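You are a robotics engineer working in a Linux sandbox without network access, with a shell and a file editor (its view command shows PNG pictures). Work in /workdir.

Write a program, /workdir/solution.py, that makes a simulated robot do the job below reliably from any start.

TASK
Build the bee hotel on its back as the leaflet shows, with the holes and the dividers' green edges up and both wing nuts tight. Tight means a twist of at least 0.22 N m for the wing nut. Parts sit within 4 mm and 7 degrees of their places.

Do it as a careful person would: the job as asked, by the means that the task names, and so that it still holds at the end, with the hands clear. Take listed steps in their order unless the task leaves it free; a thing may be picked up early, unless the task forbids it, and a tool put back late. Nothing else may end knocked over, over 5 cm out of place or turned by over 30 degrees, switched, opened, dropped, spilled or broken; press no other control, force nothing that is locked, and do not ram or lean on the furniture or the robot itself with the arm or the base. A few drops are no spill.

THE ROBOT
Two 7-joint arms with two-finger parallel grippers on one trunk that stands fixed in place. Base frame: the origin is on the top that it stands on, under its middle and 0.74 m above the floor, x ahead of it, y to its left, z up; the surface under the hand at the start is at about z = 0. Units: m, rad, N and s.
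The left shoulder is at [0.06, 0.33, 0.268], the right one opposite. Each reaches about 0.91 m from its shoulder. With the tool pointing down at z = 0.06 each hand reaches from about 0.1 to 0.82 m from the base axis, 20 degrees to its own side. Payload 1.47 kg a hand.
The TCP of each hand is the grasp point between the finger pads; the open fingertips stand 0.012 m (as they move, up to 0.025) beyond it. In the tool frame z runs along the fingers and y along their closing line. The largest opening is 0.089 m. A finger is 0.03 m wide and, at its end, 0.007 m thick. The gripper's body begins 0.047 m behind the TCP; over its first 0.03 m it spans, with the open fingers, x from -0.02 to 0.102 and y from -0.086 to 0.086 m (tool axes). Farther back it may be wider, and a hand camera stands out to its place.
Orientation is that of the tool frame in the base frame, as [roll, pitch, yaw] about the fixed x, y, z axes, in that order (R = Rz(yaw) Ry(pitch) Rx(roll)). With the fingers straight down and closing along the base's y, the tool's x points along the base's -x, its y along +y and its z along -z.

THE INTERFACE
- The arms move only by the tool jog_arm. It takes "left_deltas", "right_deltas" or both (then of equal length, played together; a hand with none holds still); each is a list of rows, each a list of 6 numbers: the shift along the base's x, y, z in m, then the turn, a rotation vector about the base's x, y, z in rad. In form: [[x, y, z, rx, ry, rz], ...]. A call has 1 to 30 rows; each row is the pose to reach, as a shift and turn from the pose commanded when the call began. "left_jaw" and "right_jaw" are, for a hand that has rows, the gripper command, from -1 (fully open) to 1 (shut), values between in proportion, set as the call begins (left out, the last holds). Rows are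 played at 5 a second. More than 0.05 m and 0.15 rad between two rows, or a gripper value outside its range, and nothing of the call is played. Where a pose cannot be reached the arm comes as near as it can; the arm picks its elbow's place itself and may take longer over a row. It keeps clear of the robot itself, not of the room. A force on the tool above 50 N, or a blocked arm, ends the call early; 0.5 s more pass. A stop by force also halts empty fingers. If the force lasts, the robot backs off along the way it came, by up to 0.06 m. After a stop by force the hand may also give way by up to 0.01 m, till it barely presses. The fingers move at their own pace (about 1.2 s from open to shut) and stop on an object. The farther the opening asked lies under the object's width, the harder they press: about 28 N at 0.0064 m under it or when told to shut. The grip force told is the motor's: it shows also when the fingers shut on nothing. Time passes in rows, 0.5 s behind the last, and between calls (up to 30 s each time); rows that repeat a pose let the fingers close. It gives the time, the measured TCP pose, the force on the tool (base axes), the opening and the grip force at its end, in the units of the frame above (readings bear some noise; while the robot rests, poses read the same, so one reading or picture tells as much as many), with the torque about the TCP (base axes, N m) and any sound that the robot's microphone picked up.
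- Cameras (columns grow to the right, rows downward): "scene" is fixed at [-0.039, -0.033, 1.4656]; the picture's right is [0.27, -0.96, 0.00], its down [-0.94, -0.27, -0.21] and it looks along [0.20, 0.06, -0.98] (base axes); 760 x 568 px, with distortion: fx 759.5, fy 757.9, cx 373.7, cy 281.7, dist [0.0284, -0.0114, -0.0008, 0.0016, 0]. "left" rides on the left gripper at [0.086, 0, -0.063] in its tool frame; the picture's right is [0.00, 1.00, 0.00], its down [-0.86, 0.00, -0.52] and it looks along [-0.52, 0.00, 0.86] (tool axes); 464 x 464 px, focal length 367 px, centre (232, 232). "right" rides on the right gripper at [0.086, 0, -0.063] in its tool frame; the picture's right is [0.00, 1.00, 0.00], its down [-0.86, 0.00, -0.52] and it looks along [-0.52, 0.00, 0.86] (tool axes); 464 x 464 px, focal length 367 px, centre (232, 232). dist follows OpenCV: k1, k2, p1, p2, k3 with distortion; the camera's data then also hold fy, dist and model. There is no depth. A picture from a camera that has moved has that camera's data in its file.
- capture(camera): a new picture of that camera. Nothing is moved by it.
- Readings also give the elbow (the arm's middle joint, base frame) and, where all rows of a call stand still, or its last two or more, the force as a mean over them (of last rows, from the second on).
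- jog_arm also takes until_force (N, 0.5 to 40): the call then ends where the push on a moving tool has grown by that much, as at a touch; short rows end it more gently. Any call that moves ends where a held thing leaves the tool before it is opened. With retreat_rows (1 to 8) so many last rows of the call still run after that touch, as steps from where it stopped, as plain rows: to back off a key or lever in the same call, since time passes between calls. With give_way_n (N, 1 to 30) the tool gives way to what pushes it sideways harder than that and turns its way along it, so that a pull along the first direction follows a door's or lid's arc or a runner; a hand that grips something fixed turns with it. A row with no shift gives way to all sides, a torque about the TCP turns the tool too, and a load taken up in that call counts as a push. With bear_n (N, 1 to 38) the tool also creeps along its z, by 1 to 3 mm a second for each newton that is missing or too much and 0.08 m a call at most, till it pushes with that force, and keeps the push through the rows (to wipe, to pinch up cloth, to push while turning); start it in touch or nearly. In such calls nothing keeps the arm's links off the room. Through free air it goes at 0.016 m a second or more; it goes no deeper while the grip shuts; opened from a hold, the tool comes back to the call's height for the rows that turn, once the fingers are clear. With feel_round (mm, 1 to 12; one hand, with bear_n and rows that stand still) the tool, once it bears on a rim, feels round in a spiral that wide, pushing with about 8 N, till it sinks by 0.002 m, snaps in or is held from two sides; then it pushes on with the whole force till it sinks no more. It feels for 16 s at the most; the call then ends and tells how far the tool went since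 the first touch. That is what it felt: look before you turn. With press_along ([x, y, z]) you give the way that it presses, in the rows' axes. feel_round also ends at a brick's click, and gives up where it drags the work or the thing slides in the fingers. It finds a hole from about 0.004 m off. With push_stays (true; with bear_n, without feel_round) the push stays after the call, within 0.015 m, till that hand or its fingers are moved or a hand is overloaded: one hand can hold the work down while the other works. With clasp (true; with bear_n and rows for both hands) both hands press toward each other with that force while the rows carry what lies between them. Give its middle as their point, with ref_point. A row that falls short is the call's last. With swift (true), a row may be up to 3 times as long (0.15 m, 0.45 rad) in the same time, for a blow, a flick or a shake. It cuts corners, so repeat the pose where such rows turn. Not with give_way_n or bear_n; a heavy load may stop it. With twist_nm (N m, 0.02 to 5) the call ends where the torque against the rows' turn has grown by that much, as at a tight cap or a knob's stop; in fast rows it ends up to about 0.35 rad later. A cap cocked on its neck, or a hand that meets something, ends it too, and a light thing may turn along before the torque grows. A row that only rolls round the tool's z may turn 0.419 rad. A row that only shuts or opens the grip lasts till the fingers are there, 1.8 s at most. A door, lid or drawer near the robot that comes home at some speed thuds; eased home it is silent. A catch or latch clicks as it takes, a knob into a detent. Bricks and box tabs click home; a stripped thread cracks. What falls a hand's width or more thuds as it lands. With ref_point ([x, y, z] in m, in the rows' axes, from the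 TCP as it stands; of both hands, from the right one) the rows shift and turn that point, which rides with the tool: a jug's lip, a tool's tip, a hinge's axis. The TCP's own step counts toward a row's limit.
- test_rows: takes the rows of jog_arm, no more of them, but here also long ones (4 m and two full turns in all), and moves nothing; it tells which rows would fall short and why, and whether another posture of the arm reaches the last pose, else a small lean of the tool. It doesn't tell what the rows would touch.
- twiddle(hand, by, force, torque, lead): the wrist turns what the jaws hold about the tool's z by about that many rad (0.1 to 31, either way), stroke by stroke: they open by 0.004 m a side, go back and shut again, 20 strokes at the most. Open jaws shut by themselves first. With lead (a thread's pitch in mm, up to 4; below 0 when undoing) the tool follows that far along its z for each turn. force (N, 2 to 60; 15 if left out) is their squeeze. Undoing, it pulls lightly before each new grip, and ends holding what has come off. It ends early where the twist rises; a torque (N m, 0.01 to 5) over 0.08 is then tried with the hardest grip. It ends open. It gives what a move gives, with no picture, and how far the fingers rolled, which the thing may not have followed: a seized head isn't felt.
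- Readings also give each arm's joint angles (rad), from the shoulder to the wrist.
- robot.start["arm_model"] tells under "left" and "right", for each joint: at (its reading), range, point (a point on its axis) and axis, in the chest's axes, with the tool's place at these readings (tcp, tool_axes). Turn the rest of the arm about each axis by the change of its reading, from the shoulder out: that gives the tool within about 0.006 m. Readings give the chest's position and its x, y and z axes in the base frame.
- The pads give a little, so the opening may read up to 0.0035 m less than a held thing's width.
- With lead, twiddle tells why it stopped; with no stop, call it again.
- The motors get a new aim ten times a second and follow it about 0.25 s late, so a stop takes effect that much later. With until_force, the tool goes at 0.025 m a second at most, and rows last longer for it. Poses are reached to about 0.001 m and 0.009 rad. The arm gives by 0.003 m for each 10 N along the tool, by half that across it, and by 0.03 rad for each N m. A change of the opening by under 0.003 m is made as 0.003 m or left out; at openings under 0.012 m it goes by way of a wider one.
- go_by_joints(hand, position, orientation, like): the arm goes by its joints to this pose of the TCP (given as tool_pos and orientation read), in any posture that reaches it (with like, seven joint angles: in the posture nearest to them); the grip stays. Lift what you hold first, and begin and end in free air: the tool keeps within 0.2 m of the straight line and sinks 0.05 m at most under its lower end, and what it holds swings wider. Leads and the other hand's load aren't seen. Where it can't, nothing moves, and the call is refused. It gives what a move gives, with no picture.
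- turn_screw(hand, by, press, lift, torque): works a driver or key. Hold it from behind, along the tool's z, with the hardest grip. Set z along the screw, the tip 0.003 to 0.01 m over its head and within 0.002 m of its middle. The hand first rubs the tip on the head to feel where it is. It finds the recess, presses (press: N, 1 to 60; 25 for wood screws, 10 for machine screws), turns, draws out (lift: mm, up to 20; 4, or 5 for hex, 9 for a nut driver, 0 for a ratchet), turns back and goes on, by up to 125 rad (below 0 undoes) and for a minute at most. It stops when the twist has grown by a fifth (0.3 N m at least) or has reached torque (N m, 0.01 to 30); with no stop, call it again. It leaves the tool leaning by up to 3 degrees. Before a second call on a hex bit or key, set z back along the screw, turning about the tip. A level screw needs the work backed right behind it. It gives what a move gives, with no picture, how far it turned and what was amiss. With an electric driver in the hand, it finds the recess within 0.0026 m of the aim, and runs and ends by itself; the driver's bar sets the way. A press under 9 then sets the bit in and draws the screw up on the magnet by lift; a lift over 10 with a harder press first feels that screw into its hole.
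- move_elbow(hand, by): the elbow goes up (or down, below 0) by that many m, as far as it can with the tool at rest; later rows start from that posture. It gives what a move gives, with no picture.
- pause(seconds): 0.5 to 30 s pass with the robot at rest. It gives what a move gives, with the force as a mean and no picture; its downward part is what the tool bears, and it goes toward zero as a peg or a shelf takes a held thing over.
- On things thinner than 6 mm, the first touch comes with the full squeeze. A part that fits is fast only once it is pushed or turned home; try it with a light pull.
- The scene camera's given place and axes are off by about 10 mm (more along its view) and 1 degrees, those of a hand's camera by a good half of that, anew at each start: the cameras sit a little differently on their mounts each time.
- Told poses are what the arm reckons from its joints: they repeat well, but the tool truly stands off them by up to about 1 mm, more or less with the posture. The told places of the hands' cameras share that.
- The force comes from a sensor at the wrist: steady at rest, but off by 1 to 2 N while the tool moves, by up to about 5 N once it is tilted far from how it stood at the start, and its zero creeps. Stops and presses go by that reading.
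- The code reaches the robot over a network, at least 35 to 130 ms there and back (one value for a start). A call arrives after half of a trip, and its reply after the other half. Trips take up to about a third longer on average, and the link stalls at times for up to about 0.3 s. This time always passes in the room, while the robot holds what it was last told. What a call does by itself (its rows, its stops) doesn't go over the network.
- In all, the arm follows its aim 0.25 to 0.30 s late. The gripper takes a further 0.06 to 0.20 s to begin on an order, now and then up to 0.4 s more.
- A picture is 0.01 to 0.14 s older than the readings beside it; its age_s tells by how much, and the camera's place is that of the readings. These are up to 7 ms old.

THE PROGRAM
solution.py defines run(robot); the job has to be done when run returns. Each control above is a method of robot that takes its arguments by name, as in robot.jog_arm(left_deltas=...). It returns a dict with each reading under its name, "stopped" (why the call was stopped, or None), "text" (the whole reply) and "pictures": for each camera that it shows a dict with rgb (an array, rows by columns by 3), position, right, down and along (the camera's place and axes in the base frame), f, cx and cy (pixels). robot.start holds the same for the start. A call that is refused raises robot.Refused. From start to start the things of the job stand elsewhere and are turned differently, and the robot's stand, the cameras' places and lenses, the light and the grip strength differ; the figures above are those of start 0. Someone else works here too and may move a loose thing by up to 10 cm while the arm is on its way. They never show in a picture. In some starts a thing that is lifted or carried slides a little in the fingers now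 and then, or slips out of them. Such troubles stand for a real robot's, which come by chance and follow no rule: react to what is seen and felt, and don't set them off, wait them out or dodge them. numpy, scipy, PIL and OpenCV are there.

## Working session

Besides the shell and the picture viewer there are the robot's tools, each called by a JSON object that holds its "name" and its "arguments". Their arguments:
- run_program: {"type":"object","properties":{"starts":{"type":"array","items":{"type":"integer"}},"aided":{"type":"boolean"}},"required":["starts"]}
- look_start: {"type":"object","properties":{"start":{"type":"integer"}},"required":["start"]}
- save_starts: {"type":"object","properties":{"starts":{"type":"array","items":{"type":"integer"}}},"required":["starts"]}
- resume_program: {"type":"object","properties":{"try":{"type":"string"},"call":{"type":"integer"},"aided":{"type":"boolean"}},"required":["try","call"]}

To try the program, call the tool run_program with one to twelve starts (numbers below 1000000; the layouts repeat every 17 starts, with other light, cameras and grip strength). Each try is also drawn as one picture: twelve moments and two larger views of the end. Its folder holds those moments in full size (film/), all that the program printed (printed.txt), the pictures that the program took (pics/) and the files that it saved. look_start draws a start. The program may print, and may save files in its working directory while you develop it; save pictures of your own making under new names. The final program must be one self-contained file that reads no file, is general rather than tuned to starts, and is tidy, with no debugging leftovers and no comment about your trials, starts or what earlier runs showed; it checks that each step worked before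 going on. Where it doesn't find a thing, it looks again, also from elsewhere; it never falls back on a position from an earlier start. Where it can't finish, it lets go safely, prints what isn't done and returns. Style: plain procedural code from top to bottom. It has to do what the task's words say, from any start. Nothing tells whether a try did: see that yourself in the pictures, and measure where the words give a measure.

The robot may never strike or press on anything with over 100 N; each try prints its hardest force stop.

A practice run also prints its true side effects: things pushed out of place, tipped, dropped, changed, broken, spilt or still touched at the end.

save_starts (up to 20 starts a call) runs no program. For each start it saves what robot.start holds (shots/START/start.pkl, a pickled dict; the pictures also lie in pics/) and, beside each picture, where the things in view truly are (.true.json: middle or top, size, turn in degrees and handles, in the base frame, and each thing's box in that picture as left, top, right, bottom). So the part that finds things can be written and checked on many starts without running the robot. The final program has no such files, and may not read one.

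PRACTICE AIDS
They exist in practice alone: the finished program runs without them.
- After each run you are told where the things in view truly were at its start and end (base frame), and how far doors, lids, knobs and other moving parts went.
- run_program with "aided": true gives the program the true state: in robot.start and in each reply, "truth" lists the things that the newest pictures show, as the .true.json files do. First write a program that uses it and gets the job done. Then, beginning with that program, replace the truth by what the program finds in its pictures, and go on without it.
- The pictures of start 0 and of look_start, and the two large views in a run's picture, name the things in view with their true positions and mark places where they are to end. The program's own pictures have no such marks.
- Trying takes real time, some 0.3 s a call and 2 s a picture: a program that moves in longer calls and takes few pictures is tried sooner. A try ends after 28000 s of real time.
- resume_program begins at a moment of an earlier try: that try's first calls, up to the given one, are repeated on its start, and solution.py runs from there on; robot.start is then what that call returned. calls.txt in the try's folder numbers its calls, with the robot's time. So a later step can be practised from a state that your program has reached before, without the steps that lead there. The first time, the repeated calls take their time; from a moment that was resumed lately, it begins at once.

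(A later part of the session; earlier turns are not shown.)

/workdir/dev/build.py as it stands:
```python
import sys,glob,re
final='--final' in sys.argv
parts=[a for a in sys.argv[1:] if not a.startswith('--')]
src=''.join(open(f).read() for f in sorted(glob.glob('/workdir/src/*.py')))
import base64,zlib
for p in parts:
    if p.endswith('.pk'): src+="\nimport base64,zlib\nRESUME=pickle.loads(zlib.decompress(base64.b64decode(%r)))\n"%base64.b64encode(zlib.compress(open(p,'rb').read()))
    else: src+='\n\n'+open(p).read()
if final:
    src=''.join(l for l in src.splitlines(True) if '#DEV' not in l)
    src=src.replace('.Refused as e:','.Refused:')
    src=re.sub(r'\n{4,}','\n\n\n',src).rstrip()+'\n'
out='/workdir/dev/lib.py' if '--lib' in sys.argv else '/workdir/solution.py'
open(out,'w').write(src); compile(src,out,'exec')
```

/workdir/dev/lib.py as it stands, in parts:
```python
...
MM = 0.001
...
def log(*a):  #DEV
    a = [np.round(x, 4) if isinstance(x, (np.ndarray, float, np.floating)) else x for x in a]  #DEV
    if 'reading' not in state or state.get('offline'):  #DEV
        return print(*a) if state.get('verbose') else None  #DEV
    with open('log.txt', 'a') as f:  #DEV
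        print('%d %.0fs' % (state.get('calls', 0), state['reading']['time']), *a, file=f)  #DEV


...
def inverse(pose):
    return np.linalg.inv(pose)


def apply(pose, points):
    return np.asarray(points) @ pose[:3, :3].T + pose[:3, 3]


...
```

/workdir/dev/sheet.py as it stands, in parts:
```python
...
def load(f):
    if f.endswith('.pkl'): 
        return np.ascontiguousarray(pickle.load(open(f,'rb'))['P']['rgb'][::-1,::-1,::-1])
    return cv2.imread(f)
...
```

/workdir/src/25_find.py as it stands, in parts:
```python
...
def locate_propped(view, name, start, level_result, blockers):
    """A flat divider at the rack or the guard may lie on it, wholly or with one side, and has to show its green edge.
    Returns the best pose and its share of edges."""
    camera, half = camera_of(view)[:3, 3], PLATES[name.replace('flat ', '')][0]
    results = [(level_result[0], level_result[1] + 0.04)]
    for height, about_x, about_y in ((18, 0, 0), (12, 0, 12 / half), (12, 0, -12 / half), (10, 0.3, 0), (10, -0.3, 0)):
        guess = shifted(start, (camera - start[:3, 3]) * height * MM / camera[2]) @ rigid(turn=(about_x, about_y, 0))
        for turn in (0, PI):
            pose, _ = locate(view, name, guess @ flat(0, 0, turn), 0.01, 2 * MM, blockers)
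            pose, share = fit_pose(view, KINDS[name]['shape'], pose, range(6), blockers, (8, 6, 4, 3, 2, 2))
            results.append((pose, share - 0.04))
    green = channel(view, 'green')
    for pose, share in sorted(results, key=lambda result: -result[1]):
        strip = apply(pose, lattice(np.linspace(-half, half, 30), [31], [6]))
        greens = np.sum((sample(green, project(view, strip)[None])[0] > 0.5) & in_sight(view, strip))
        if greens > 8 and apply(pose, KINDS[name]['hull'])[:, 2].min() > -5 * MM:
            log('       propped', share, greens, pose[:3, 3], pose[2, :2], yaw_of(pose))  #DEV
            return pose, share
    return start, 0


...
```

```bash
cd /workdir; grep -v " seen \|test:\|aimed\|  case" runs/052*/log.txt | cut -c1-150 | head -50
```

```text
174 301s checkpoint 2
181 317s pick flat short divider right cost 1.1013 at [0.3089 0.2199] lean 0.0 [0.707, 0.539, 0.503, 1.749, -0.312, 0.937, -0.024]
183 319s        propped 0.6848 29 [0.3104 0.221  0.0145] [-0.232  -0.0506] -1.799
183 319s    NOTE not recognised, share there 0.3989
183 319s TROUBLE the flat short divider is not where it was
183 319s checkpoint 2
191 334s        propped 0.9324 30 [0.3106 0.2199 0.0155] [-0.2225 -0.0183] -1.7951
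194 340s        propped 0.7678 27 [0.308  0.2127 0.    ] [0. 0.] -1.7892
197 348s        propped 0.9375 30 [0.3101 0.2208 0.0129] [-0.2466 -0.0506] -1.7988
197 348s        propped 0.5821 26 [0.3129 0.2338 0.0167] [-0.1851 -0.0925] -1.8016
197 348s        propped 0.9465 30 [0.3105 0.2218 0.0108] [-0.2608 -0.0129] -1.7992
200 356s        propped 0.96 30 [0.3098 0.2195 0.0127] [-0.2212 -0.0488] -1.796
203 360s        propped 0.9428 28 [0.3073 0.2182 0.0072] [-0.1439 -0.0678] -1.7669
206 365s        propped 0.9367 30 [0.3112 0.2196 0.0136] [-0.2171 -0.0974] -1.7877
206 365s        propped 0.9187 30 [0.3119 0.219  0.0156] [-0.2148 -0.0667] -1.7876
208 373s pick short divider left cost 1.4777 at [0.3577 0.1941] lean 0.55 [0.539, -0.394, -0.681, 2.667, 0.367, 0.948, -2.025]
209 373s        propped 0.7556 30 [0.3101 0.2206 0.0144] [-0.221  -0.0295] -1.7937
209 373s    NOTE not recognised, share there 0.0505
209 373s TROUBLE the short divider is not where it was
209 373s checkpoint 2
215 381s        propped 0.938 30 [0.3109 0.2201 0.0154] [-0.2287 -0.0275] -1.7974
218 387s        propped 0.7896 28 [0.3072 0.2206 0.    ] [0. 0.] -1.7567
221 395s        propped 0.9316 30 [0.3099 0.2207 0.0132] [-0.2495 -0.0335] -1.8019
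221 395s        propped 0.6747 20 [0.32   0.2651 0.0095] [ 0.1892 -0.0089] -1.7892
224 402s        propped 0.9598 30 [0.3097 0.2196 0.012 ] [-0.2199 -0.0502] -1.7964
227 407s        propped 0.9443 28 [0.307  0.2183 0.007 ] [-0.1413 -0.0667] -1.7669
230 412s        propped 0.9392 30 [0.3111 0.2197 0.016 ] [-0.2224 -0.0291] -1.7936
233 416s        propped 0.9432 30 [0.3107 0.2195 0.0159] [-0.2282 -0.023 ] -1.7972
252 445s        propped 0.9664 17 [0.3131 0.2273 0.    ] [0. 0.] -1.8247
255 448s        propped 0.9218 30 [0.3103 0.22   0.0155] [-0.2299 -0.0003] -1.7983
267 466s        propped 0.9226 30 [0.3097 0.2206 0.0129] [-0.21   -0.0472] -1.7917
296 519s        propped 0.9412 29 [0.3111 0.2206 0.0166] [-0.2154  0.0238] -1.7993
296 519s TROUBLE no short divider is to be seen
296 519s checkpoint 2
313 543s        propped 0.96 30 [0.3099 0.2198 0.0134] [-0.222  -0.0472] -1.7962
317 555s pick flat short divider right cost 1.8684 at [0.3099 0.2198] lean 0.0 [0.468, 0.578, 0.74, 1.812, -0.429, 0.709, 0.035]
318 555s        propped 0.7236 30 [0.3102 0.2211 0.0143] [-0.2303 -0.0507] -1.7991
318 555s    NOTE not recognised, share there 0.7636
321 560s    near 0.032 0.6879 [0.1072 0.0259] 0.004 TRUE [-0.1 -0.1  1.5] yaw -0.3 tilt 93
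323 563s    near 0 0.6215 [0.4095 0.0934] -0.0003 TRUE [-0.1  0.3  1.6] yaw -0.3 tilt 93
325 565s    width 0.066 force [-0.9  0.2  2.4]
331 575s    hand over 0.6027 [ 4.82   -0.2609  0.    ] 0.0063 TRUE [-3.8 -0.2  0.5] yaw -0.3 tilt 45
334 581s    taken [-0.2  1.3 -0.1] [-1.   0.6 -0.4]
342 602s    stop: stopped in row 29 (left hand): the force on the tool changed by as much as was asked; the commanded pose now l
342 602s    NOTE set down [0.42 0.16] [ 0.5214 -0.7879 -0.776 ] [-0.4  0.8  0. ]
348 612s    NOTE straighten right False [-2.749, 0.688, 2.068, 1.937, -0.599, 1.581, 0.529]
351 619s pick short divider right cost 0.7691 at [0.42 0.16] lean 0.55 [0.738, 0.679, 0.707, 1.538, -0.979, 1.374, 2.164]
355 623s    near 0.032 0.8998 [-0.1719 -0.0454] -0.0003 TRUE [ 0.7 -0.6  0. ] yaw 0.2 tilt 0
357 626s    near 0 0.7628 [ 0.2503 -0.0944] -0.0005 TRUE [ 0.5 -0.4  0. ] yaw 0.2 tilt 0
359 628s    side push -0.133 0.006
```

```bash
cd /workdir; sed -i 's/level_result\[1\] + 0.04/level_result[1] + 0.15/; s/(pose, share - 0.04)/(pose, share + 0.08)/; s/Returns the best pose and its share of edges."""/Returns the best pose and its share of edges, with some credit for that edge and more for lying level."""/' src/25_find.py; echo 'STEPS=STEPS[:3]' > dev/stop3.py; python3 dev/build.py runs/051_start120/state207.pk dev/stop3.py
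```

```text
(no output)
```

{"name": "resume_program", "arguments": {"try": "051_start120", "call": 207, "aided": true}}

```text
start 120: the program ran to its end; ended at 472 s after 60 calls; force stops 0; side effects: none; picture: runs/053_start120/film.png
truly, at the start (base frame, m): hotel case middle [0.353, 0.007, 0.053], turned -101.0 degrees; long divider middle [0.268, 0.3, 0.039], turned -90.0 degrees; short divider middle [0.192, 0.3, 0.039], turned -90.0 degrees; short divider middle [0.23, 0.3, 0.039], turned -90.0 degrees; drilled block middle [0.294, -0.214, 0.033], turned 20.0 degrees; drilled block middle [0.171, 0.084, 0.033], turned 130.0 degrees; drilled log middle [0.173, -0.223, 0.033], turned 126.0 degrees; drilled log middle [0.193, -0.377, 0.033], turned -101.0 degrees; cane bundle middle [0.412, -0.383, 0.033], turned 145.0 degrees; cane bundle middle [0.374, -0.248, 0.033], turned -110.0 degrees; mesh guard middle [0.497, 0.399, 0.01], turned -63.0 degrees; wing nut middle [0.076, 0.191, 0.008], turned -145.0 degrees; wing nut middle [0.164, 0.018, 0.008], turned -158.0 degrees; leaflet middle [0.593, 0.01, 0.133], turned -92.0 degrees
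truly, at the end (base frame, m): hotel case middle [0.353, 0.007, 0.053], turned -101.0 degrees; long divider middle [0.323, 0.013, 0.041], turned 79.0 degrees; short divider middle [0.318, -0.014, 0.041], turned 169.0 degrees; short divider middle [0.329, 0.04, 0.041], turned 169.0 degrees; drilled block middle [0.36, 0.064, 0.041], turned 79.0 degrees; drilled block middle [0.286, -0.035, 0.041], turned 169.0 degrees; drilled log middle [0.173, -0.223, 0.033], turned 126.0 degrees; drilled log middle [0.193, -0.377, 0.033], turned -101.0 degrees; cane bundle middle [0.412, -0.383, 0.033], turned 145.0 degrees; cane bundle middle [0.374, -0.248, 0.033], turned -110.0 degrees; mesh guard middle [0.497, 0.399, 0.01], turned -63.0 degrees; wing nut middle [0.076, 0.191, 0.008], turned -145.0 degrees; wing nut middle [0.164, 0.018, 0.008], turned -158.0 degrees
```

```bash
cd /workdir; grep -v " seen \|test:\|aimed\|  case\|near\|in hand" runs/053*/log.txt | cut -c1-130 | head -30; python3 dev/build.py runs/051_start113/state586.pk
```

```text
207 360s checkpoint 4
214 374s drag lying block left 2.0145 0 [-0.03  -0.052  0.   ]
217 382s    stop: stopped in row 30 (left hand): the force on the tool changed by as much as was asked; the commanded pose now l
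218 386s    dragged True 0.0 [-30.6188 -52.6116   0.3414] [-0.5  1.8  5.2]
222 392s pick lying block left cost 0.8937 at [ 0.3318 -0.1927] lean 0.15 [0.4, 0.578, 0.853, 1.84, -0.689, 0.902, -1.958]
224 394s    holes? 0.1142 0.6718 0.9212 0.7293
226 401s pick lying block left cost 0.8851 at [ 0.3348 -0.1892] lean 0.0 [0.817, 0.527, 0.318, 1.688, -0.192, 0.956, 0.815]
234 410s    width 0.0474 force [0.4 0.4 0.4]
237 418s tip at 1.3 [0.3  0.46] 1.1682 [0.117, -0.798, -0.546, 2.698, -0.41, 1.19, -1.028]
238 420s    tilted [0.311, -1.257, -1.836, 2.651, -0.173, 1.052, -1.883] [-0.1941, 0.465, 0.3459]
240 428s    stop: stopped in row 4 (left hand): the force on the tool changed by as much as was asked; the commanded pose now li
240 428s    set down [0.8235 0.1307 1.5239] [0.2 0.4 0.3]
244 437s pick block left cost 0.1247 at [0.3  0.46] lean 0.0 [-0.271, -0.614, -0.232, 2.813, -0.171, 0.942, 0.309]
252 445s    width 0.0474 force [ 0.1  0.4 -0.2]
255 453s put block cost 0.4297 [-0.056  0.028] 0 0 [0.695, -0.171, 0.031, 2.381, 0.0, 0.925, -1.031]
260 461s    down: short by 0.7822 force [-0.5  0.8  1.9]
264 465s    sits block 0.9861 [-1.1323 -0.4654] -0.171 TRUE [-0.2  0.2  0.5] yaw 0.2 tilt 0
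264 465s checkpoint 5
```

{"name": "resume_program", "arguments": {"try": "051_start113", "call": 586, "aided": true}}

```text
start 113: the program ran to its end; ended at 1293 s after 186 calls; force stops 0; side effects: none; picture: runs/054_start113/film.png
truly, at the start (base frame, m): hotel case middle [0.382, 0.117, 0.053], turned -89.0 degrees; long divider middle [0.318, 0.35, 0.039], turned -90.0 degrees; short divider middle [0.242, 0.35, 0.039], turned -90.0 degrees; short divider middle [0.28, 0.35, 0.039], turned -90.0 degrees; drilled block middle [0.208, -0.02, 0.033], turned 38.0 degrees; drilled block middle [0.371, -0.133, 0.033], turned 102.0 degrees; drilled log middle [0.147, -0.113, 0.033], turned 17.0 degrees; drilled log middle [0.316, -0.215, 0.033], turned 64.0 degrees; cane bundle middle [0.57, -0.245, 0.033], turned -175.0 degrees; cane bundle middle [0.405, -0.275, 0.033], turned -152.0 degrees; mesh guard middle [0.454, 0.407, 0.01], turned -93.0 degrees; wing nut middle [0.386, -0.032, 0.008], turned 159.0 degrees; wing nut middle [0.19, 0.17, 0.008], turned -36.0 degrees; leaflet middle [0.652, 0.161, 0.133], turned -89.0 degrees
truly, at the end (base frame, m): hotel case middle [0.384, 0.117, 0.053], turned -91.0 degrees; long divider middle [0.354, 0.118, 0.041], turned -91.0 degrees; short divider middle [0.355, 0.146, 0.041], turned 179.0 degrees; short divider middle [0.353, 0.089, 0.041], turned 179.0 degrees; drilled block middle [0.382, 0.172, 0.041], turned 88.0 degrees; drilled block middle [0.324, 0.062, 0.041], turned 178.0 degrees; drilled log middle [0.381, 0.061, 0.041], turned -36.0 degrees; drilled log middle [0.326, 0.174, 0.041], turned 94.0 degrees; cane bundle middle [0.38, 0.117, 0.041], turned -151.0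 degrees; cane bundle middle [0.325, 0.118, 0.041], turned -85.0 degrees; mesh guard middle [0.352, 0.117, 0.086], turned 89.0 degrees; wing nut middle [0.351, 0.013, 0.106], turned 121.0 degrees; wing nut middle [0.355, 0.221, 0.106], turned 167.0 degrees
```

```bash
cd /workdir; grep -v " seen \|test:\|aimed\|  case\|near\|in hand\|stroke" runs/054*/log.txt | cut -c1-130 | head -30
```

```text
586 1016s checkpoint 11
603 1031s    NOTE straighten right True [-1.119, -0.213, 0.021, 1.974, 0.003, 1.382, 0.0]
605 1034s    NOTE straighten right True [0.264, -0.628, 0.012, 2.218, 0.003, 1.548, 0.272]
606 1034s    NOTE straighten right True [0.264, -0.628, 0.012, 2.218, 0.003, 1.548, 0.272]
607 1034s    NOTE straighten right True [0.264, -0.628, 0.012, 2.218, 0.003, 1.548, 0.272]
608 1034s    NOTE straighten right True [0.264, -0.628, 0.012, 2.218, 0.003, 1.548, 0.272]
609 1034s    NOTE straighten right True [0.264, -0.628, 0.012, 2.218, 0.003, 1.548, 0.272]
610 1034s    NOTE straighten right True [0.264, -0.628, 0.012, 2.218, 0.003, 1.548, 0.272]
611 1034s    NOTE straighten right True [0.264, -0.628, 0.012, 2.218, 0.003, 1.548, 0.272]
612 1034s    NOTE straighten right True [0.264, -0.628, 0.012, 2.218, 0.003, 1.548, 0.272]
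613 1034s    NOTE straighten right True [0.264, -0.628, 0.012, 2.218, 0.003, 1.548, 0.272]
614 1034s    NOTE straighten right True [0.264, -0.628, 0.012, 2.218, 0.003, 1.548, 0.272]
615 1034s    NOTE straighten right True [0.264, -0.628, 0.012, 2.218, 0.003, 1.548, 0.272]
616 1034s    NOTE straighten right True [0.264, -0.628, 0.012, 2.218, 0.003, 1.548, 0.272]
617 1034s    NOTE straighten right True [0.264, -0.628, 0.012, 2.218, 0.003, 1.548, 0.272]
618 1034s    NOTE straighten right True [0.264, -0.628, 0.012, 2.218, 0.003, 1.548, 0.272]
619 1034s    NOTE straighten right True [0.264, -0.628, 0.012, 2.218, 0.003, 1.548, 0.272]
620 1034s    NOTE straighten right True [0.264, -0.628, 0.012, 2.218, 0.003, 1.548, 0.272]
621 1034s    NOTE straighten right True [0.264, -0.628, 0.012, 2.218, 0.003, 1.548, 0.272]
624 1047s drag nut on both wings right 1.4307 0.05 [-0.026  0.015  0.   ]
625 1047s    NOTE not recognised, share there 0.0536
625 1047s TROUBLE the nut on both wings is not where it was
625 1047s checkpoint 11
631 1060s drag standing nut left 2.8526 0.05 [0.   0.06 0.  ]
637 1076s    dragged True 0.0152 [-0.3932 59.8722 -0.0658] [0.3 0.5 0.1]
641 1082s pick standing nut left cost 0.024 at [0.5559 0.4464] lean 0.0 [-0.696, 0.314, 0.492, 2.042, -0.194, 0.833, 0.63]
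645 1086s pick standing nut left cost 0.0099 at [0.5565 0.4443] lean 0.0 [-0.716, 0.318, 0.515, 2.04, -0.204, 0.836, 0.459]
653 1096s    width 0.0375 force [-0.2  0.8  0.1]
656 1102s nut on -0.104 cost -0.7441
665 1112s    stop: stopped in row 15 (left hand): the force on the tool changed by as much as was asked; the commanded pose now l
```

```bash
cd /workdir/dev; cat > t2.py <<'EOF'
from lib import *
import glob,re,pickle
out=[]
for r in sorted(glob.glob('/workdir/runs/0*')):
    try: L=open(r+'/log.txt').read()
    except: continue
    if not L.startswith(('0 ','1 ','2 ','3 ','4 ','5 ','6 ','7 ','8 ','9 ')) and int(L.split()[0])>40: continue
    for m in re.finditer(r'^(\d+) \S+ TROUBLE the (.*) has slipped',L,re.M):
        try: s=pickle.load(open(r+'/state%03d.pk'%int(m[1]),'rb'))
        except: continue
        c=[t for t in s['things'] if t['kind']=='case'][0]['pose']
        if s.get('last seen') is None: continue
        p=apply(inverse(c),s['last seen'])/MM
        out.append((m[2].split()[-1] if 'nut' not in m[2] else ('snut' if 'standing' in m[2] else 'lnut'),p.round().astype(int).tolist(),r[-12:]))
print(len(out))
for k in sorted({o[0] for o in out}):
    print(k,[ (o[1],o[2]) if abs(o[1][0])<135 and -85<o[1][1]<135 else int(np.hypot(*o[1][:2])) for o in out if o[0]==k])
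EOF
python3 t2.py; ls -d ../runs/0* | wc -l
```

```text
216Traceback (most recent call last):
  File "/workdir/dev/t2.py", line 7, in <module>
    if not L.startswith(('0 ','1 ','2 ','3 ','4 ','5 ','6 ','7 ','8 ','9 ')) and int(L.split()[0])>40: continue
                                                                                 ~~~^^^^^^^^^^^^^^
ValueError: invalid literal for int() with base 10: '4.1'
```

```bash
cd /workdir/dev; sed -i "s/    if not L.startswith.*/    if not L or float(L.split()[0])>40: continue/" t2.py; python3 t2.py
```

```text
78
block [442, 442, 187, 158, 196, 286, 231, 299, 443, 187, 305, ([113, -10, 199], '051_start120')]
bundle [309, 314, 203, 228, 310, 309, 266, ([-24, 103, 200], '/042_start56'), ([-37, 124, 199], '/042_start56'), 322, ([117, -5, 200], '/047_start96'), 396, 378]
divider [258, 205, 158, ([5, 0, 140], '/037_start55'), 292, 132, 259, 239, 105, 182, 311]
guard [388, 242, 444, 304, 289, 413, 278]
lnut [249, 249, 179, 300, 207, 179, 570, 404, 509, 358, 352, 356, 291, 356, 266, 585, 332, 601, 509, 368]
log [([-108, -63, 199], '/031_start31'), 398, 270, 536, 288, 407, 125]
snut [439, 327, 327, 501, 506, 374, 218, 319]
```

```bash
cd /workdir; python3 dev/build.py --final; python3 dev/lint.py; python3 dev/build.py; cp -r src tmp/src_054
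```

```text
unused global run
undefined set()
[(596, "        image = np.dstack([100 * np.log(channel(view, 'light') + 0.1), 40 * channel(view, 'wood')])")]
blank runs 0
```

{"name": "run_program", "arguments": {"starts": [121,122,123,124,125,126,127,128,129,130,131,132], "aided": true}}

```text
start 121: the program ran to its end; ended at 902 s after 559 calls; force stops 0; side effects: none; picture: runs/055_start121/film.png
truly, at the start (base frame, m): hotel case middle [0.361, -0.081, 0.053], turned -92.0 degrees; long divider middle [0.318, 0.15, 0.039], turned -90.0 degrees; short divider middle [0.242, 0.15, 0.039], turned -90.0 degrees; short divider middle [0.28, 0.15, 0.039], turned -90.0 degrees; drilled block middle [0.39, -0.518, 0.033], turned -117.0 degrees; drilled block middle [0.14, -0.427, 0.033], turned -59.0 degrees; drilled log middle [0.157, -0.05, 0.033], turned 64.0 degrees; drilled log middle [0.408, -0.369, 0.033], turned -149.0 degrees; cane bundle middle [0.2, -0.212, 0.033], turned 39.0 degrees; cane bundle middle [0.386, -0.263, 0.033], turned -154.0 degrees; mesh guard middle [0.434, 0.265, 0.01], turned -87.0 degrees; wing nut middle [0.268, -0.251, 0.008], turned -88.0 degrees; wing nut middle [0.268, -0.346, 0.008], turned -96.0 degrees; leaflet middle [0.646, -0.059, 0.133], turned -89.0 degrees
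truly, at the end (base frame, m): hotel case middle [0.361, -0.081, 0.053], turned -93.0 degrees; long divider middle [0.33, -0.08, 0.041], turned -93.0 degrees; short divider middle [0.329, -0.108, 0.041], turned 177.0 degrees; short divider middle [0.331, -0.051, 0.041], turned -3.0 degrees; drilled block middle [0.301, -0.135, 0.041], turned -3.0 degrees; drilled block middle [0.36, -0.024, 0.041], turned 87.0 degrees; drilled log middle [0.304, -0.022, 0.041], turned 27.0 degrees; drilled log middle [0.356, -0.138, 0.041], turned -86.0 degrees; cane bundle middle [0.358, -0.081, 0.041], turned 94.0 degrees; cane bundle middle [0.302, -0.079, 0.041], turned -160.0 degrees; mesh guard middle [0.329, -0.08, 0.086], turned -93.0 degrees; wing nut middle [0.335, 0.024, 0.106], turned -1.0 degrees; wing nut middle [0.325, -0.184, 0.106], turned 121.0 degrees

start 122: the program ran to its end; ended at 981 s after 602 calls; force stops 0; side effects: none; picture: runs/055_start122/film.png
truly, at the start (base frame, m): hotel case middle [0.4, 0.068, 0.053], turned -82.0 degrees; long divider middle [0.318, 0.35, 0.039], turned -90.0 degrees; short divider middle [0.242, 0.35, 0.039], turned -90.0 degrees; short divider middle [0.28, 0.35, 0.039], turned -90.0 degrees; drilled block middle [0.236, 0.206, 0.033], turned 67.0 degrees; drilled block middle [0.135, -0.197, 0.033], turned 11.0 degrees; drilled log middle [0.238, 0.017, 0.033], turned 19.0 degrees; drilled log middle [0.477, -0.185, 0.033], turned -131.0 degrees; cane bundle middle [0.274, -0.23, 0.033], turned -175.0 degrees; cane bundle middle [0.544, -0.325, 0.033], turned -70.0 degrees; mesh guard middle [0.434, 0.516, 0.01], turned 94.0 degrees; wing nut middle [0.382, -0.34, 0.008], turned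 -129.0 degrees; wing nut middle [0.167, 0.109, 0.008], turned 109.0 degrees; leaflet middle [0.655, 0.2, 0.133], turned -88.0 degrees
truly, at the end (base frame, m): hotel case middle [0.4, 0.068, 0.053], turned -82.0 degrees; long divider middle [0.369, 0.064, 0.041], turned -82.0 degrees; short divider middle [0.373, 0.037, 0.041], turned -173.0 degrees; short divider middle [0.366, 0.092, 0.041], turned -172.0 degrees; drilled block middle [0.347, 0.006, 0.041], turned 98.0 degrees; drilled block middle [0.389, 0.124, 0.041], turned -172.0 degrees; drilled log middle [0.404, 0.011, 0.041], turned 31.0 degrees; drilled log middle [0.334, 0.116, 0.041], turned -75.0 degrees; cane bundle middle [0.342, 0.06, 0.041], turned -149.0 degrees; cane bundle middle [0.395, 0.068, 0.041], turned -16.0 degrees; mesh guard middle [0.369, 0.063, 0.086], turned -82.0 degrees; wing nut middle [0.355, 0.167, 0.106], turned -109.0 degrees; wing nut middle [0.383, -0.039, 0.106], turned 144.0 degrees

start 123: the program ran to its end; ended at 953 s after 574 calls; force stops 0; side effects: none; picture: runs/055_start123/film.png
truly, at the start (base frame, m): hotel case middle [0.387, 0.114, 0.053], turned 158.0 degrees; long divider middle [0.318, 0.35, 0.039], turned -90.0 degrees; short divider middle [0.242, 0.35, 0.039], turned -90.0 degrees; short divider middle [0.28, 0.35, 0.039], turned -90.0 degrees; drilled block middle [0.231, -0.113, 0.033], turned 54.0 degrees; drilled block middle [0.457, -0.075, 0.033], turned -140.0 degrees; drilled log middle [0.407, -0.195, 0.033], turned 75.0 degrees; drilled log middle [0.169, -0.295, 0.033], turned -24.0 degrees; cane bundle middle [0.389, -0.369, 0.033], turned -137.0 degrees; cane bundle middle [0.498, -0.281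, 0.033], turned 142.0 degrees; mesh guard middle [0.496, 0.403, 0.01], turned -98.0 degrees; wing nut middle [0.258, -0.269, 0.008], turned 48.0 degrees; wing nut middle [0.159, 0.037, 0.008], turned -101.0 degrees; leaflet middle [0.648, 0.051, 0.133], turned -90.0 degrees
truly, at the end (base frame, m): hotel case middle [0.387, 0.115, 0.053], turned 156.0 degrees; long divider middle [0.4, 0.144, 0.041], turned 156.0 degrees; short divider middle [0.374, 0.156, 0.041], turned 66.0 degrees; short divider middle [0.425, 0.133, 0.041], turned 66.0 degrees; drilled block middle [0.439, 0.095, 0.041], turned 66.0 degrees; drilled block middle [0.358, 0.191, 0.041], turned -114.0 degrees; drilled log middle [0.461, 0.146, 0.041], turned 101.0 degrees; drilled log middle [0.336, 0.143, 0.041], turned -80.0 degrees; cane bundle middle [0.387, 0.117, 0.041], turned -88.0 degrees; cane bundle middle [0.411, 0.169, 0.041], turned -149.0 degrees; mesh guard middle [0.401, 0.144, 0.086], turned 156.0 degrees; wing nut middle [0.494, 0.101, 0.106], turned 156.0 degrees; wing nut middle [0.305, 0.186, 0.106], turned 37.0 degrees

start 124: the program ran to its end; ended at 919 s after 568 calls; force stops 0; side effects: none; picture: runs/055_start124/film.png
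truly, at the start (base frame, m): hotel case middle [0.278, 0.126, 0.053], turned -171.0 degrees; long divider middle [0.318, 0.35, 0.039], turned -90.0 degrees; short divider middle [0.242, 0.35, 0.039], turned -90.0 degrees; short divider middle [0.28, 0.35, 0.039], turned -90.0 degrees; drilled block middle [0.317, -0.059, 0.033], turned -163.0 degrees; drilled block middle [0.123, -0.099, 0.033], turned 147.0 degrees; drilled log middle [0.49, 0.11, 0.033], turned 173.0 degrees; drilled log middle [0.316, -0.265, 0.033], turned -174.0 degrees; cane bundle middle [0.437, -0.186, 0.033], turned 48.0 degrees; cane bundle middle [0.469, -0.033, 0.033], turned 85.0 degrees; mesh guard middle [0.56, 0.465, 0.01], turned -148.0 degrees; wing nut middle [0.405, -0.3, 0.008], turned -80.0 degrees; wing nut middle [0.233, -0.361, 0.008], turned 43.0 degrees; leaflet middle [0.671, 0.108, 0.133], turned -92.0 degrees
truly, at the end (base frame, m): hotel case middle [0.277, 0.126, 0.053], turned -172.0 degrees; long divider middle [0.273, 0.157, 0.041], turned -172.0 degrees; short divider middle [0.245, 0.154, 0.041], turned -82.0 degrees; short divider middle [0.301, 0.162, 0.041], turned -82.0 degrees; drilled block middle [0.213, 0.177, 0.041], turned 98.0 degrees; drilled log middle [0.221, 0.122, 0.041], turned -107.0 degrees; cane bundle middle [0.276, 0.129, 0.041], turned 73.0 degrees; cane bundle middle [0.268, 0.184, 0.041], turned 122.0 degrees; mesh guard middle [0.273, 0.157, 0.086], turned -172.0 degrees; wing nut middle [0.17, 0.142, 0.106], turned 101.0 degrees

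start 125: the program ran to its end; ended at 908 s after 550 calls; force stops 0; side effects: none; picture: runs/055_start125/film.png
truly, at the start (base frame, m): hotel case middle [0.22, 0.06, 0.053], turned -13.0 degrees; long divider middle [0.318, 0.35, 0.039], turned -90.0 degrees; short divider middle [0.242, 0.35, 0.039], turned -90.0 degrees; short divider middle [0.28, 0.35, 0.039], turned -90.0 degrees; drilled block middle [0.367, -0.219, 0.033], turned 164.0 degrees; drilled block middle [0.435, -0.058, 0.033], turned 151.0 degrees; drilled log middle [0.252, -0.152, 0.033], turned 151.0 degrees; drilled log middle [0.406, -0.346, 0.033], turned 68.0 degrees; cane bundle middle [0.341, -0.128, 0.033], turned 39.0 degrees; cane bundle middle [0.23, -0.271, 0.033], turned -102.0 degrees; mesh guard middle [0.572, 0.469, 0.01], turned -158.0 degrees; wing nut middle [0.514, -0.225, 0.008], turned -119.0 degrees; wing nut middle [0.126, -0.122, 0.008], turned -38.0 degrees; leaflet middle [0.656, 0.133, 0.133], turned -91.0 degrees
truly, at the end (base frame, m): hotel case middle [0.22, 0.06, 0.053], turned -14.0 degrees; long divider middle [0.212, 0.03, 0.041], turned -14.0 degrees; short divider middle [0.185, 0.036, 0.041], turned 76.0 degrees; short divider middle [0.24, 0.023, 0.041], turned 76.0 degrees; drilled block middle [0.164, 0.07, 0.041], turned 76.0 degrees; drilled block middle [0.26, -0.01, 0.041], turned 76.0 degrees; drilled log middle [0.273, 0.045, 0.041], turned -129.0 degrees; drilled log middle [0.15, 0.016, 0.041], turned 162.0 degrees; cane bundle middle [0.204, 0.003, 0.041], turned 45.0 degrees; cane bundle middle [0.22, 0.055, 0.041], turned -78.0 degrees; mesh guard middle [0.212, 0.029, 0.086], turned 166.0 degrees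; wing nut middle [0.111, 0.055, 0.106], turned 111.0 degrees; wing nut middle [0.313, 0.005, 0.106], turned -130.0 degrees

start 126: the program ran to its end; ended at 888 s after 538 calls; force stops 0; side effects: none; picture: runs/055_start126/film.png
truly, at the start (base frame, m): hotel case middle [0.241, 0.043, 0.053], turned 116.0 degrees; long divider middle [0.318, 0.3, 0.039], turned -90.0 degrees; short divider middle [0.242, 0.3, 0.039], turned -90.0 degrees; short divider middle [0.28, 0.3, 0.039], turned -90.0 degrees; drilled block middle [0.321, -0.368, 0.033], turned -144.0 degrees; drilled block middle [0.411, -0.213, 0.033], turned 118.0 degrees; drilled log middle [0.168, -0.27, 0.033], turned -2.0 degrees; drilled log middle [0.585, -0.311, 0.033], turned 98.0 degrees; cane bundle middle [0.427, -0.139, 0.033], turned 0.0 degrees; cane bundle middle [0.498, 0.082, 0.033], turned 102.0 degrees; mesh guard middle [0.44, 0.355, 0.01], turned -88.0 degrees; wing nut middle [0.467, -0.043, 0.008], turned 151.0 degrees; wing nut middle [0.279, -0.277, 0.008], turned 167.0 degrees; leaflet middle [0.655, 0.01, 0.133], turned -93.0 degrees
truly, at the end (base frame, m): hotel case middle [0.241, 0.043, 0.053], turned 115.0 degrees; long divider middle [0.269, 0.056, 0.041], turned -65.0 degrees; short divider middle [0.257, 0.081, 0.041], turned 25.0 degrees; short divider middle [0.281, 0.03, 0.041], turned -155.0 degrees; drilled block middle [0.27, 0.119, 0.041], turned -65.0 degrees; drilled block middle [0.267, -0.007, 0.041], turned -67.0 degrees; drilled log middle [0.319, 0.016, 0.041], turned 51.0 degrees; drilled log middle [0.222, 0.095, 0.041], turned 175.0 degrees; cane bundle middle [0.245, 0.043, 0.041], turned 49.0 degrees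; cane bundle middle [0.294, 0.067, 0.041], turned 109.0 degrees; mesh guard middle [0.269, 0.055, 0.086], turned 115.0 degrees; wing nut middle [0.225, 0.15, 0.106], turned -92.0 degrees; wing nut middle [0.312, -0.039, 0.106], turned 179.0 degrees

start 127: the program ran to its end; ended at 951 s after 600 calls; force stops 0; side effects: none; picture: runs/055_start127/film.png
truly, at the start (base frame, m): hotel case middle [0.331, 0.152, 0.053], turned -72.0 degrees; long divider middle [0.268, 0.4, 0.039], turned -90.0 degrees; short divider middle [0.192, 0.4, 0.039], turned -90.0 degrees; short divider middle [0.23, 0.4, 0.039], turned -90.0 degrees; drilled block middle [0.35, -0.297, 0.033], turned 173.0 degrees; drilled block middle [0.161, 0.115, 0.033], turned -77.0 degrees; drilled log middle [0.373, -0.128, 0.033], turned 3.0 degrees; drilled log middle [0.405, -0.049, 0.033], turned 105.0 degrees; cane bundle middle [0.263, -0.169, 0.033], turned -80.0 degrees; cane bundle middle [0.187, -0.162, 0.033], turned -120.0 degrees; mesh guard middle [0.506, 0.516, 0.01], turned -163.0 degrees; wing nut middle [0.111, 0.18, 0.008], turned 88.0 degrees; wing nut middle [0.091, 0.104, 0.008], turned 135.0 degrees; leaflet middle [0.589, 0.085, 0.133], turned -85.0 degrees
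truly, at the end (base frame, m): hotel case middle [0.331, 0.152, 0.053], turned -72.0 degrees; long divider middle [0.302, 0.142, 0.041], turned -72.0 degrees; short divider middle [0.293, 0.168, 0.041], turned 18.0 degrees; short divider middle [0.311, 0.115, 0.041], turned 18.0 degrees; drilled block middle [0.294, 0.08, 0.041], turned -72.0 degrees; drilled block middle [0.31, 0.203, 0.041], turned 18.0 degrees; drilled log middle [0.258, 0.187, 0.041], turned 44.0 degrees; drilled log middle [0.346, 0.097, 0.041], turned 103.0 degrees; cane bundle middle [0.329, 0.151, 0.041], turned -76.0 degrees; cane bundle middle [0.276, 0.132, 0.041], turned -132.0 degrees; mesh guard middle [0.302, 0.142, 0.086], turned 108.0 degrees; wing nut middle [0.27, 0.241, 0.106], turned -99.0 degrees; wing nut middle [0.334, 0.043, 0.106], turned 168.0 degrees

start 128: the program ran to its end; ended at 1148 s after 703 calls; force stops 0; side effects: none; picture: runs/055_start128/film.png
truly, at the start (base frame, m): hotel case middle [0.421, 0.014, 0.053], turned -93.0 degrees; long divider middle [0.318, 0.25, 0.039], turned -90.0 degrees; short divider middle [0.242, 0.25, 0.039], turned -90.0 degrees; short divider middle [0.28, 0.25, 0.039], turned -90.0 degrees; drilled block middle [0.319, -0.267, 0.033], turned -126.0 degrees; drilled block middle [0.223, 0.084, 0.033], turned 139.0 degrees; drilled log middle [0.098, -0.052, 0.033], turned 161.0 degrees; drilled log middle [0.274, -0.378, 0.033], turned 72.0 degrees; cane bundle middle [0.186, -0.048, 0.033], turned -102.0 degrees; cane bundle middle [0.555, -0.381, 0.033], turned 120.0 degrees; mesh guard middle [0.547, 0.3, 0.01], turned -135.0 degrees; wing nut middle [0.351, -0.178, 0.008], turned 179.0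 degrees; wing nut middle [0.462, -0.154, 0.008], turned -176.0 degrees; leaflet middle [0.657, -0.116, 0.133], turned -94.0 degrees
truly, at the end (base frame, m): hotel case middle [0.421, 0.011, 0.053], turned -94.0 degrees; long divider middle [0.39, 0.013, 0.041], turned -94.0 degrees; short divider middle [0.389, -0.015, 0.041], turned 176.0 degrees; short divider middle [0.391, 0.04, 0.041], turned -4.0 degrees; drilled block middle [0.421, 0.068, 0.041], turned -94.0 degrees; drilled block middle [0.359, -0.041, 0.041], turned 86.0 degrees; drilled log middle [0.413, -0.044, 0.041], turned 91.0 degrees; drilled log middle [0.367, 0.069, 0.041], turned 146.0 degrees; cane bundle middle [0.362, 0.015, 0.041], turned -98.0 degrees; cane bundle middle [0.417, 0.011, 0.041], turned -91.0 degrees; mesh guard middle [0.39, 0.013, 0.086], turned 86.0 degrees; wing nut middle [0.397, 0.116, 0.106], turned -120.0 degrees; wing nut middle [0.383, -0.091, 0.106], turned 151.0 degrees
Mishap: the standing nut has slipped out of the fingers

start 129: the program ran to its end; ended at 932 s after 565 calls; force stops 0; side effects: none; picture: runs/055_start129/film.png
truly, at the start (base frame, m): hotel case middle [0.385, 0.023, 0.053], turned -87.0 degrees; long divider middle [0.318, 0.25, 0.039], turned -90.0 degrees; short divider middle [0.242, 0.25, 0.039], turned -90.0 degrees; short divider middle [0.28, 0.25, 0.039], turned -90.0 degrees; drilled block middle [0.613, -0.258, 0.033], turned -175.0 degrees; drilled block middle [0.212, -0.341, 0.033], turned -161.0 degrees; drilled log middle [0.545, -0.236, 0.033], turned 86.0 degrees; drilled log middle [0.146, -0.131, 0.033], turned -148.0 degrees; cane bundle middle [0.328, -0.3, 0.033], turned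 -131.0 degrees; cane bundle middle [0.343, -0.183, 0.033], turned 66.0 degrees; mesh guard middle [0.445, 0.309, 0.01], turned -93.0 degrees; wing nut middle [0.252, -0.143, 0.008], turned 123.0 degrees; wing nut middle [0.203, 0.086, 0.008], turned 71.0 degrees; leaflet middle [0.637, 0.05, 0.133], turned -90.0 degrees
truly, at the end (base frame, m): hotel case middle [0.384, 0.025, 0.053], turned -89.0 degrees; long divider middle [0.353, 0.024, 0.041], turned -89.0 degrees; short divider middle [0.354, -0.004, 0.041], turned -178.0 degrees; short divider middle [0.353, 0.051, 0.041], turned 1.0 degrees; drilled block middle [0.327, -0.032, 0.041], turned -88.0 degrees; drilled block middle [0.378, 0.08, 0.041], turned -88.0 degrees; drilled log middle [0.324, 0.079, 0.041], turned 152.0 degrees; drilled log middle [0.383, -0.033, 0.041], turned -156.0 degrees; cane bundle middle [0.381, 0.024, 0.041], turned -82.0 degrees; cane bundle middle [0.325, 0.023, 0.041], turned 98.0 degrees; mesh guard middle [0.353, 0.024, 0.086], turned 91.0 degrees; wing nut middle [0.355, -0.08, 0.106], turned 91.0 degrees; wing nut middle [0.35, 0.128, 0.106], turned -149.0 degrees

start 130: the program ran to its end; ended at 869 s after 548 calls; force stops 0; side effects: none; picture: runs/055_start130/film.png
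truly, at the start (base frame, m): hotel case middle [0.382, 0.117, 0.053], turned -89.0 degrees; long divider middle [0.318, 0.35, 0.039], turned -90.0 degrees; short divider middle [0.242, 0.35, 0.039], turned -90.0 degrees; short divider middle [0.28, 0.35, 0.039], turned -90.0 degrees; drilled block middle [0.208, -0.02, 0.033], turned 38.0 degrees; drilled block middle [0.371, -0.133, 0.033], turned 102.0 degrees; drilled log middle [0.147, -0.113, 0.033], turned 17.0 degrees; drilled log middle [0.316, -0.215, 0.033], turned 64.0 degrees; cane bundle middle [0.57, -0.245, 0.033], turned -175.0 degrees; cane bundle middle [0.405, -0.275, 0.033], turned -152.0 degrees; mesh guard middle [0.454, 0.407, 0.01], turned -93.0 degrees; wing nut middle [0.386, -0.032, 0.008], turned 159.0 degrees; wing nut middle [0.19, 0.17, 0.008], turned -36.0 degrees; leaflet middle [0.652, 0.161, 0.133], turned -89.0 degrees
truly, at the end (base frame, m): hotel case middle [0.381, 0.116, 0.053], turned -89.0 degrees; long divider middle [0.35, 0.116, 0.041], turned -89.0 degrees; short divider middle [0.35, 0.143, 0.041], turned -179.0 degrees; short divider middle [0.35, 0.088, 0.041], turned -179.0 degrees; drilled block middle [0.377, 0.171, 0.041], turned 90.0 degrees; drilled block middle [0.324, 0.059, 0.041], turned -179.0 degrees; drilled log middle [0.379, 0.06, 0.041], turned -25.0 degrees; drilled log middle [0.322, 0.171, 0.041], turned 95.0 degrees; cane bundle middle [0.377, 0.116, 0.041], turned -150.0 degrees; cane bundle middle [0.323, 0.115, 0.041], turned -85.0 degrees; mesh guard middle [0.35, 0.116, 0.086], turned 91.0 degrees; wing nut middle [0.349, 0.22, 0.106], turned 5.0 degrees; wing nut middle [0.351, 0.012, 0.106], turned 121.0 degrees

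start 131: the program ran to its end; ended at 913 s after 572 calls; force stops 0; side effects: none; picture: runs/055_start131/film.png
truly, at the start (base frame, m): hotel case middle [0.406, 0.11, 0.053], turned -77.0 degrees; long divider middle [0.318, 0.35, 0.039], turned -90.0 degrees; short divider middle [0.242, 0.35, 0.039], turned -90.0 degrees; short divider middle [0.28, 0.35, 0.039], turned -90.0 degrees; drilled block middle [0.214, 0.202, 0.033], turned 104.0 degrees; drilled block middle [0.278, -0.187, 0.033], turned -144.0 degrees; drilled log middle [0.221, -0.038, 0.033], turned -96.0 degrees; drilled log middle [0.459, -0.114, 0.033], turned -63.0 degrees; cane bundle middle [0.327, -0.295, 0.033], turned 50.0 degrees; cane bundle middle [0.489, -0.271, 0.033], turned 76.0 degrees; mesh guard middle [0.421, 0.425, 0.01], turned -84.0 degrees; wing nut middle [0.131, -0.036, 0.008], turned -19.0 degrees; wing nut middle [0.174, -0.221, 0.008], turned -123.0 degrees; leaflet middle [0.661, 0.095, 0.133], turned -93.0 degrees
truly, at the end (base frame, m): hotel case middle [0.404, 0.108, 0.053], turned -76.0 degrees; long divider middle [0.374, 0.101, 0.041], turned -76.0 degrees; short divider middle [0.368, 0.128, 0.041], turned -166.0 degrees; short divider middle [0.381, 0.073, 0.041], turned -166.0 degrees; drilled block middle [0.387, 0.162, 0.041], turned 104.0 degrees; drilled block middle [0.361, 0.041, 0.041], turned -76.0 degrees; drilled log middle [0.414, 0.052, 0.041], turned -72.0 degrees; drilled log middle [0.334, 0.148, 0.041], turned -16.0 degrees; cane bundle middle [0.346, 0.092, 0.041], turned 108.0 degrees; cane bundle middle [0.4, 0.107, 0.041], turned 98.0 degrees; mesh guard middle [0.374, 0.1, 0.086], turned 103.0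 degrees; wing nut middle [0.399, 0.0, 0.106], turned 47.0 degrees; wing nut middle [0.349, 0.202, 0.106], turned 15.0 degrees

start 132: the program ran to its end; ended at 918 s after 547 calls; force stops 0; side effects: none; picture: runs/055_start132/film.png
truly, at the start (base frame, m): hotel case middle [0.351, 0.059, 0.053], turned -89.0 degrees; long divider middle [0.318, 0.3, 0.039], turned -90.0 degrees; short divider middle [0.242, 0.3, 0.039], turned -90.0 degrees; short divider middle [0.28, 0.3, 0.039], turned -90.0 degrees; drilled block middle [0.407, -0.156, 0.033], turned -99.0 degrees; drilled block middle [0.49, -0.137, 0.033], turned 160.0 degrees; drilled log middle [0.346, -0.31, 0.033], turned 121.0 degrees; drilled log middle [0.121, -0.162, 0.033], turned -58.0 degrees; cane bundle middle [0.264, -0.38, 0.033], turned -38.0 degrees; cane bundle middle [0.326, -0.133, 0.033], turned 174.0 degrees; mesh guard middle [0.571, 0.414, 0.01], turned 33.0 degrees; wing nut middle [0.43, -0.264, 0.008], turned 44.0 degrees; wing nut middle [0.16, -0.022, 0.008], turned 41.0 degrees; leaflet middle [0.654, 0.0, 0.133], turned -85.0 degrees
truly, at the end (base frame, m): hotel case middle [0.35, 0.057, 0.053], turned -90.0 degrees; long divider middle [0.319, 0.057, 0.041], turned -90.0 degrees; short divider middle [0.32, 0.028, 0.041], turned 180.0 degrees; short divider middle [0.319, 0.084, 0.041], turned 0.0 degrees; drilled block middle [0.292, 0.002, 0.041], turned 0.0 degrees; drilled block middle [0.347, 0.112, 0.041], turned -89.0 degrees; drilled log middle [0.291, 0.113, 0.041], turned -145.0 degrees; drilled log middle [0.349, 0.0, 0.041], turned -34.0 degrees; cane bundle middle [0.291, 0.056, 0.041], turned 25.0 degrees; cane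 bundle middle [0.347, 0.056, 0.041], turned 155.0 degrees; mesh guard middle [0.318, 0.056, 0.086], turned -90.0 degrees; wing nut middle [0.319, -0.047, 0.106], turned 123.0 degrees
```

```bash
cd /workdir/dev; python3 sum.py 055 | grep "==\|TROUBLE\|trouble\|fell short\|refused\|pressed\|down:\|last:\|stop:" | grep -v "left the tool" | cut -c1-120
```

```text
== 055_start121
   failed tests 0 ; last: 556 894s checkpoint 12
== 055_start122
   long divider | 80 156s TROUBLE the long divider has slid in the fingers
   long divider | 105 192s TROUBLE the long divider has slid in the fingers
   failed tests 1 ; last: 599 974s checkpoint 12
== 055_start123
   short divide | 108 212s down: short by 31.4879 force [-0.1 0.1 0.1]
   short divide | 118 231s NOTE pressed -0.2586
   short divide | 122 242s NOTE pressed -0.2586
   cane bundle  | 261 450s fell short [-0.0002 0.0003 0.0573] [ 0.0031 0.007 -0.0022] [3.06, -0.951, -1.604, 1.634, -0.9
   failed tests 0 ; last: 571 948s checkpoint 12
== 055_start124
   standing nut | 341 528s TROUBLE the hand has no room to turn the wing nut
   failed tests 8 ; last: 565 912s checkpoint 12
== 055_start125
   failed tests 0 ; last: 546 899s checkpoint 12
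== 055_start126
   failed tests 1 ; last: 535 881s checkpoint 12
== 055_start127
   failed tests 23 ; last: 597 943s checkpoint 12
== 055_start128
   long divider | 85 166s down: short by 63.0888 force [-0.8 0.3 -0.6]
   long divider | 97 180s down: short by 63.2899 force [-0.6 0.9 -0.8]
   long divider | 109 199s down: short by 2.188 force [-1.2 -0.2 0. ]
   long divider | 119 218s NOTE pressed -0.2586
   long divider | 123 229s NOTE pressed -0.2586
   short divide | 145 263s down: short by 2.7886 force [ 0. -0.8 0.1]
   short divide | 155 281s NOTE pressed 1.5414
   short divide | 159 291s NOTE pressed 1.6414
   standing nut | 577 930s TROUBLE the wing nut does not catch the thread
   failed tests 5 ; last: 700 1141s checkpoint 12
== 055_start129
   guard left c | 279 458s TROUBLE the guard is not between the fingers
   failed tests 1 ; last: 562 925s checkpoint 12
== 055_start130
   failed tests 0 ; last: 545 864s checkpoint 12
== 055_start131
   block right  | 164 285s TROUBLE the block is not between the fingers
   failed tests 2 ; last: 569 908s checkpoint 12
== 055_start132
   failed tests 2 ; last: 544 910s checkpoint 12
```

```bash
cd /workdir && python3 dev/build.py --final && python3 dev/lint.py; wc solution.py; cp solution.py tmp/final_a.py
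```

```text
unused global run
undefined set()
[(596, "        image = np.dstack([100 * np.log(channel(view, 'light') + 0.1), 40 * channel(view, 'wood')])")]
blank runs 0
  2057  13263 100633 solution.py
```

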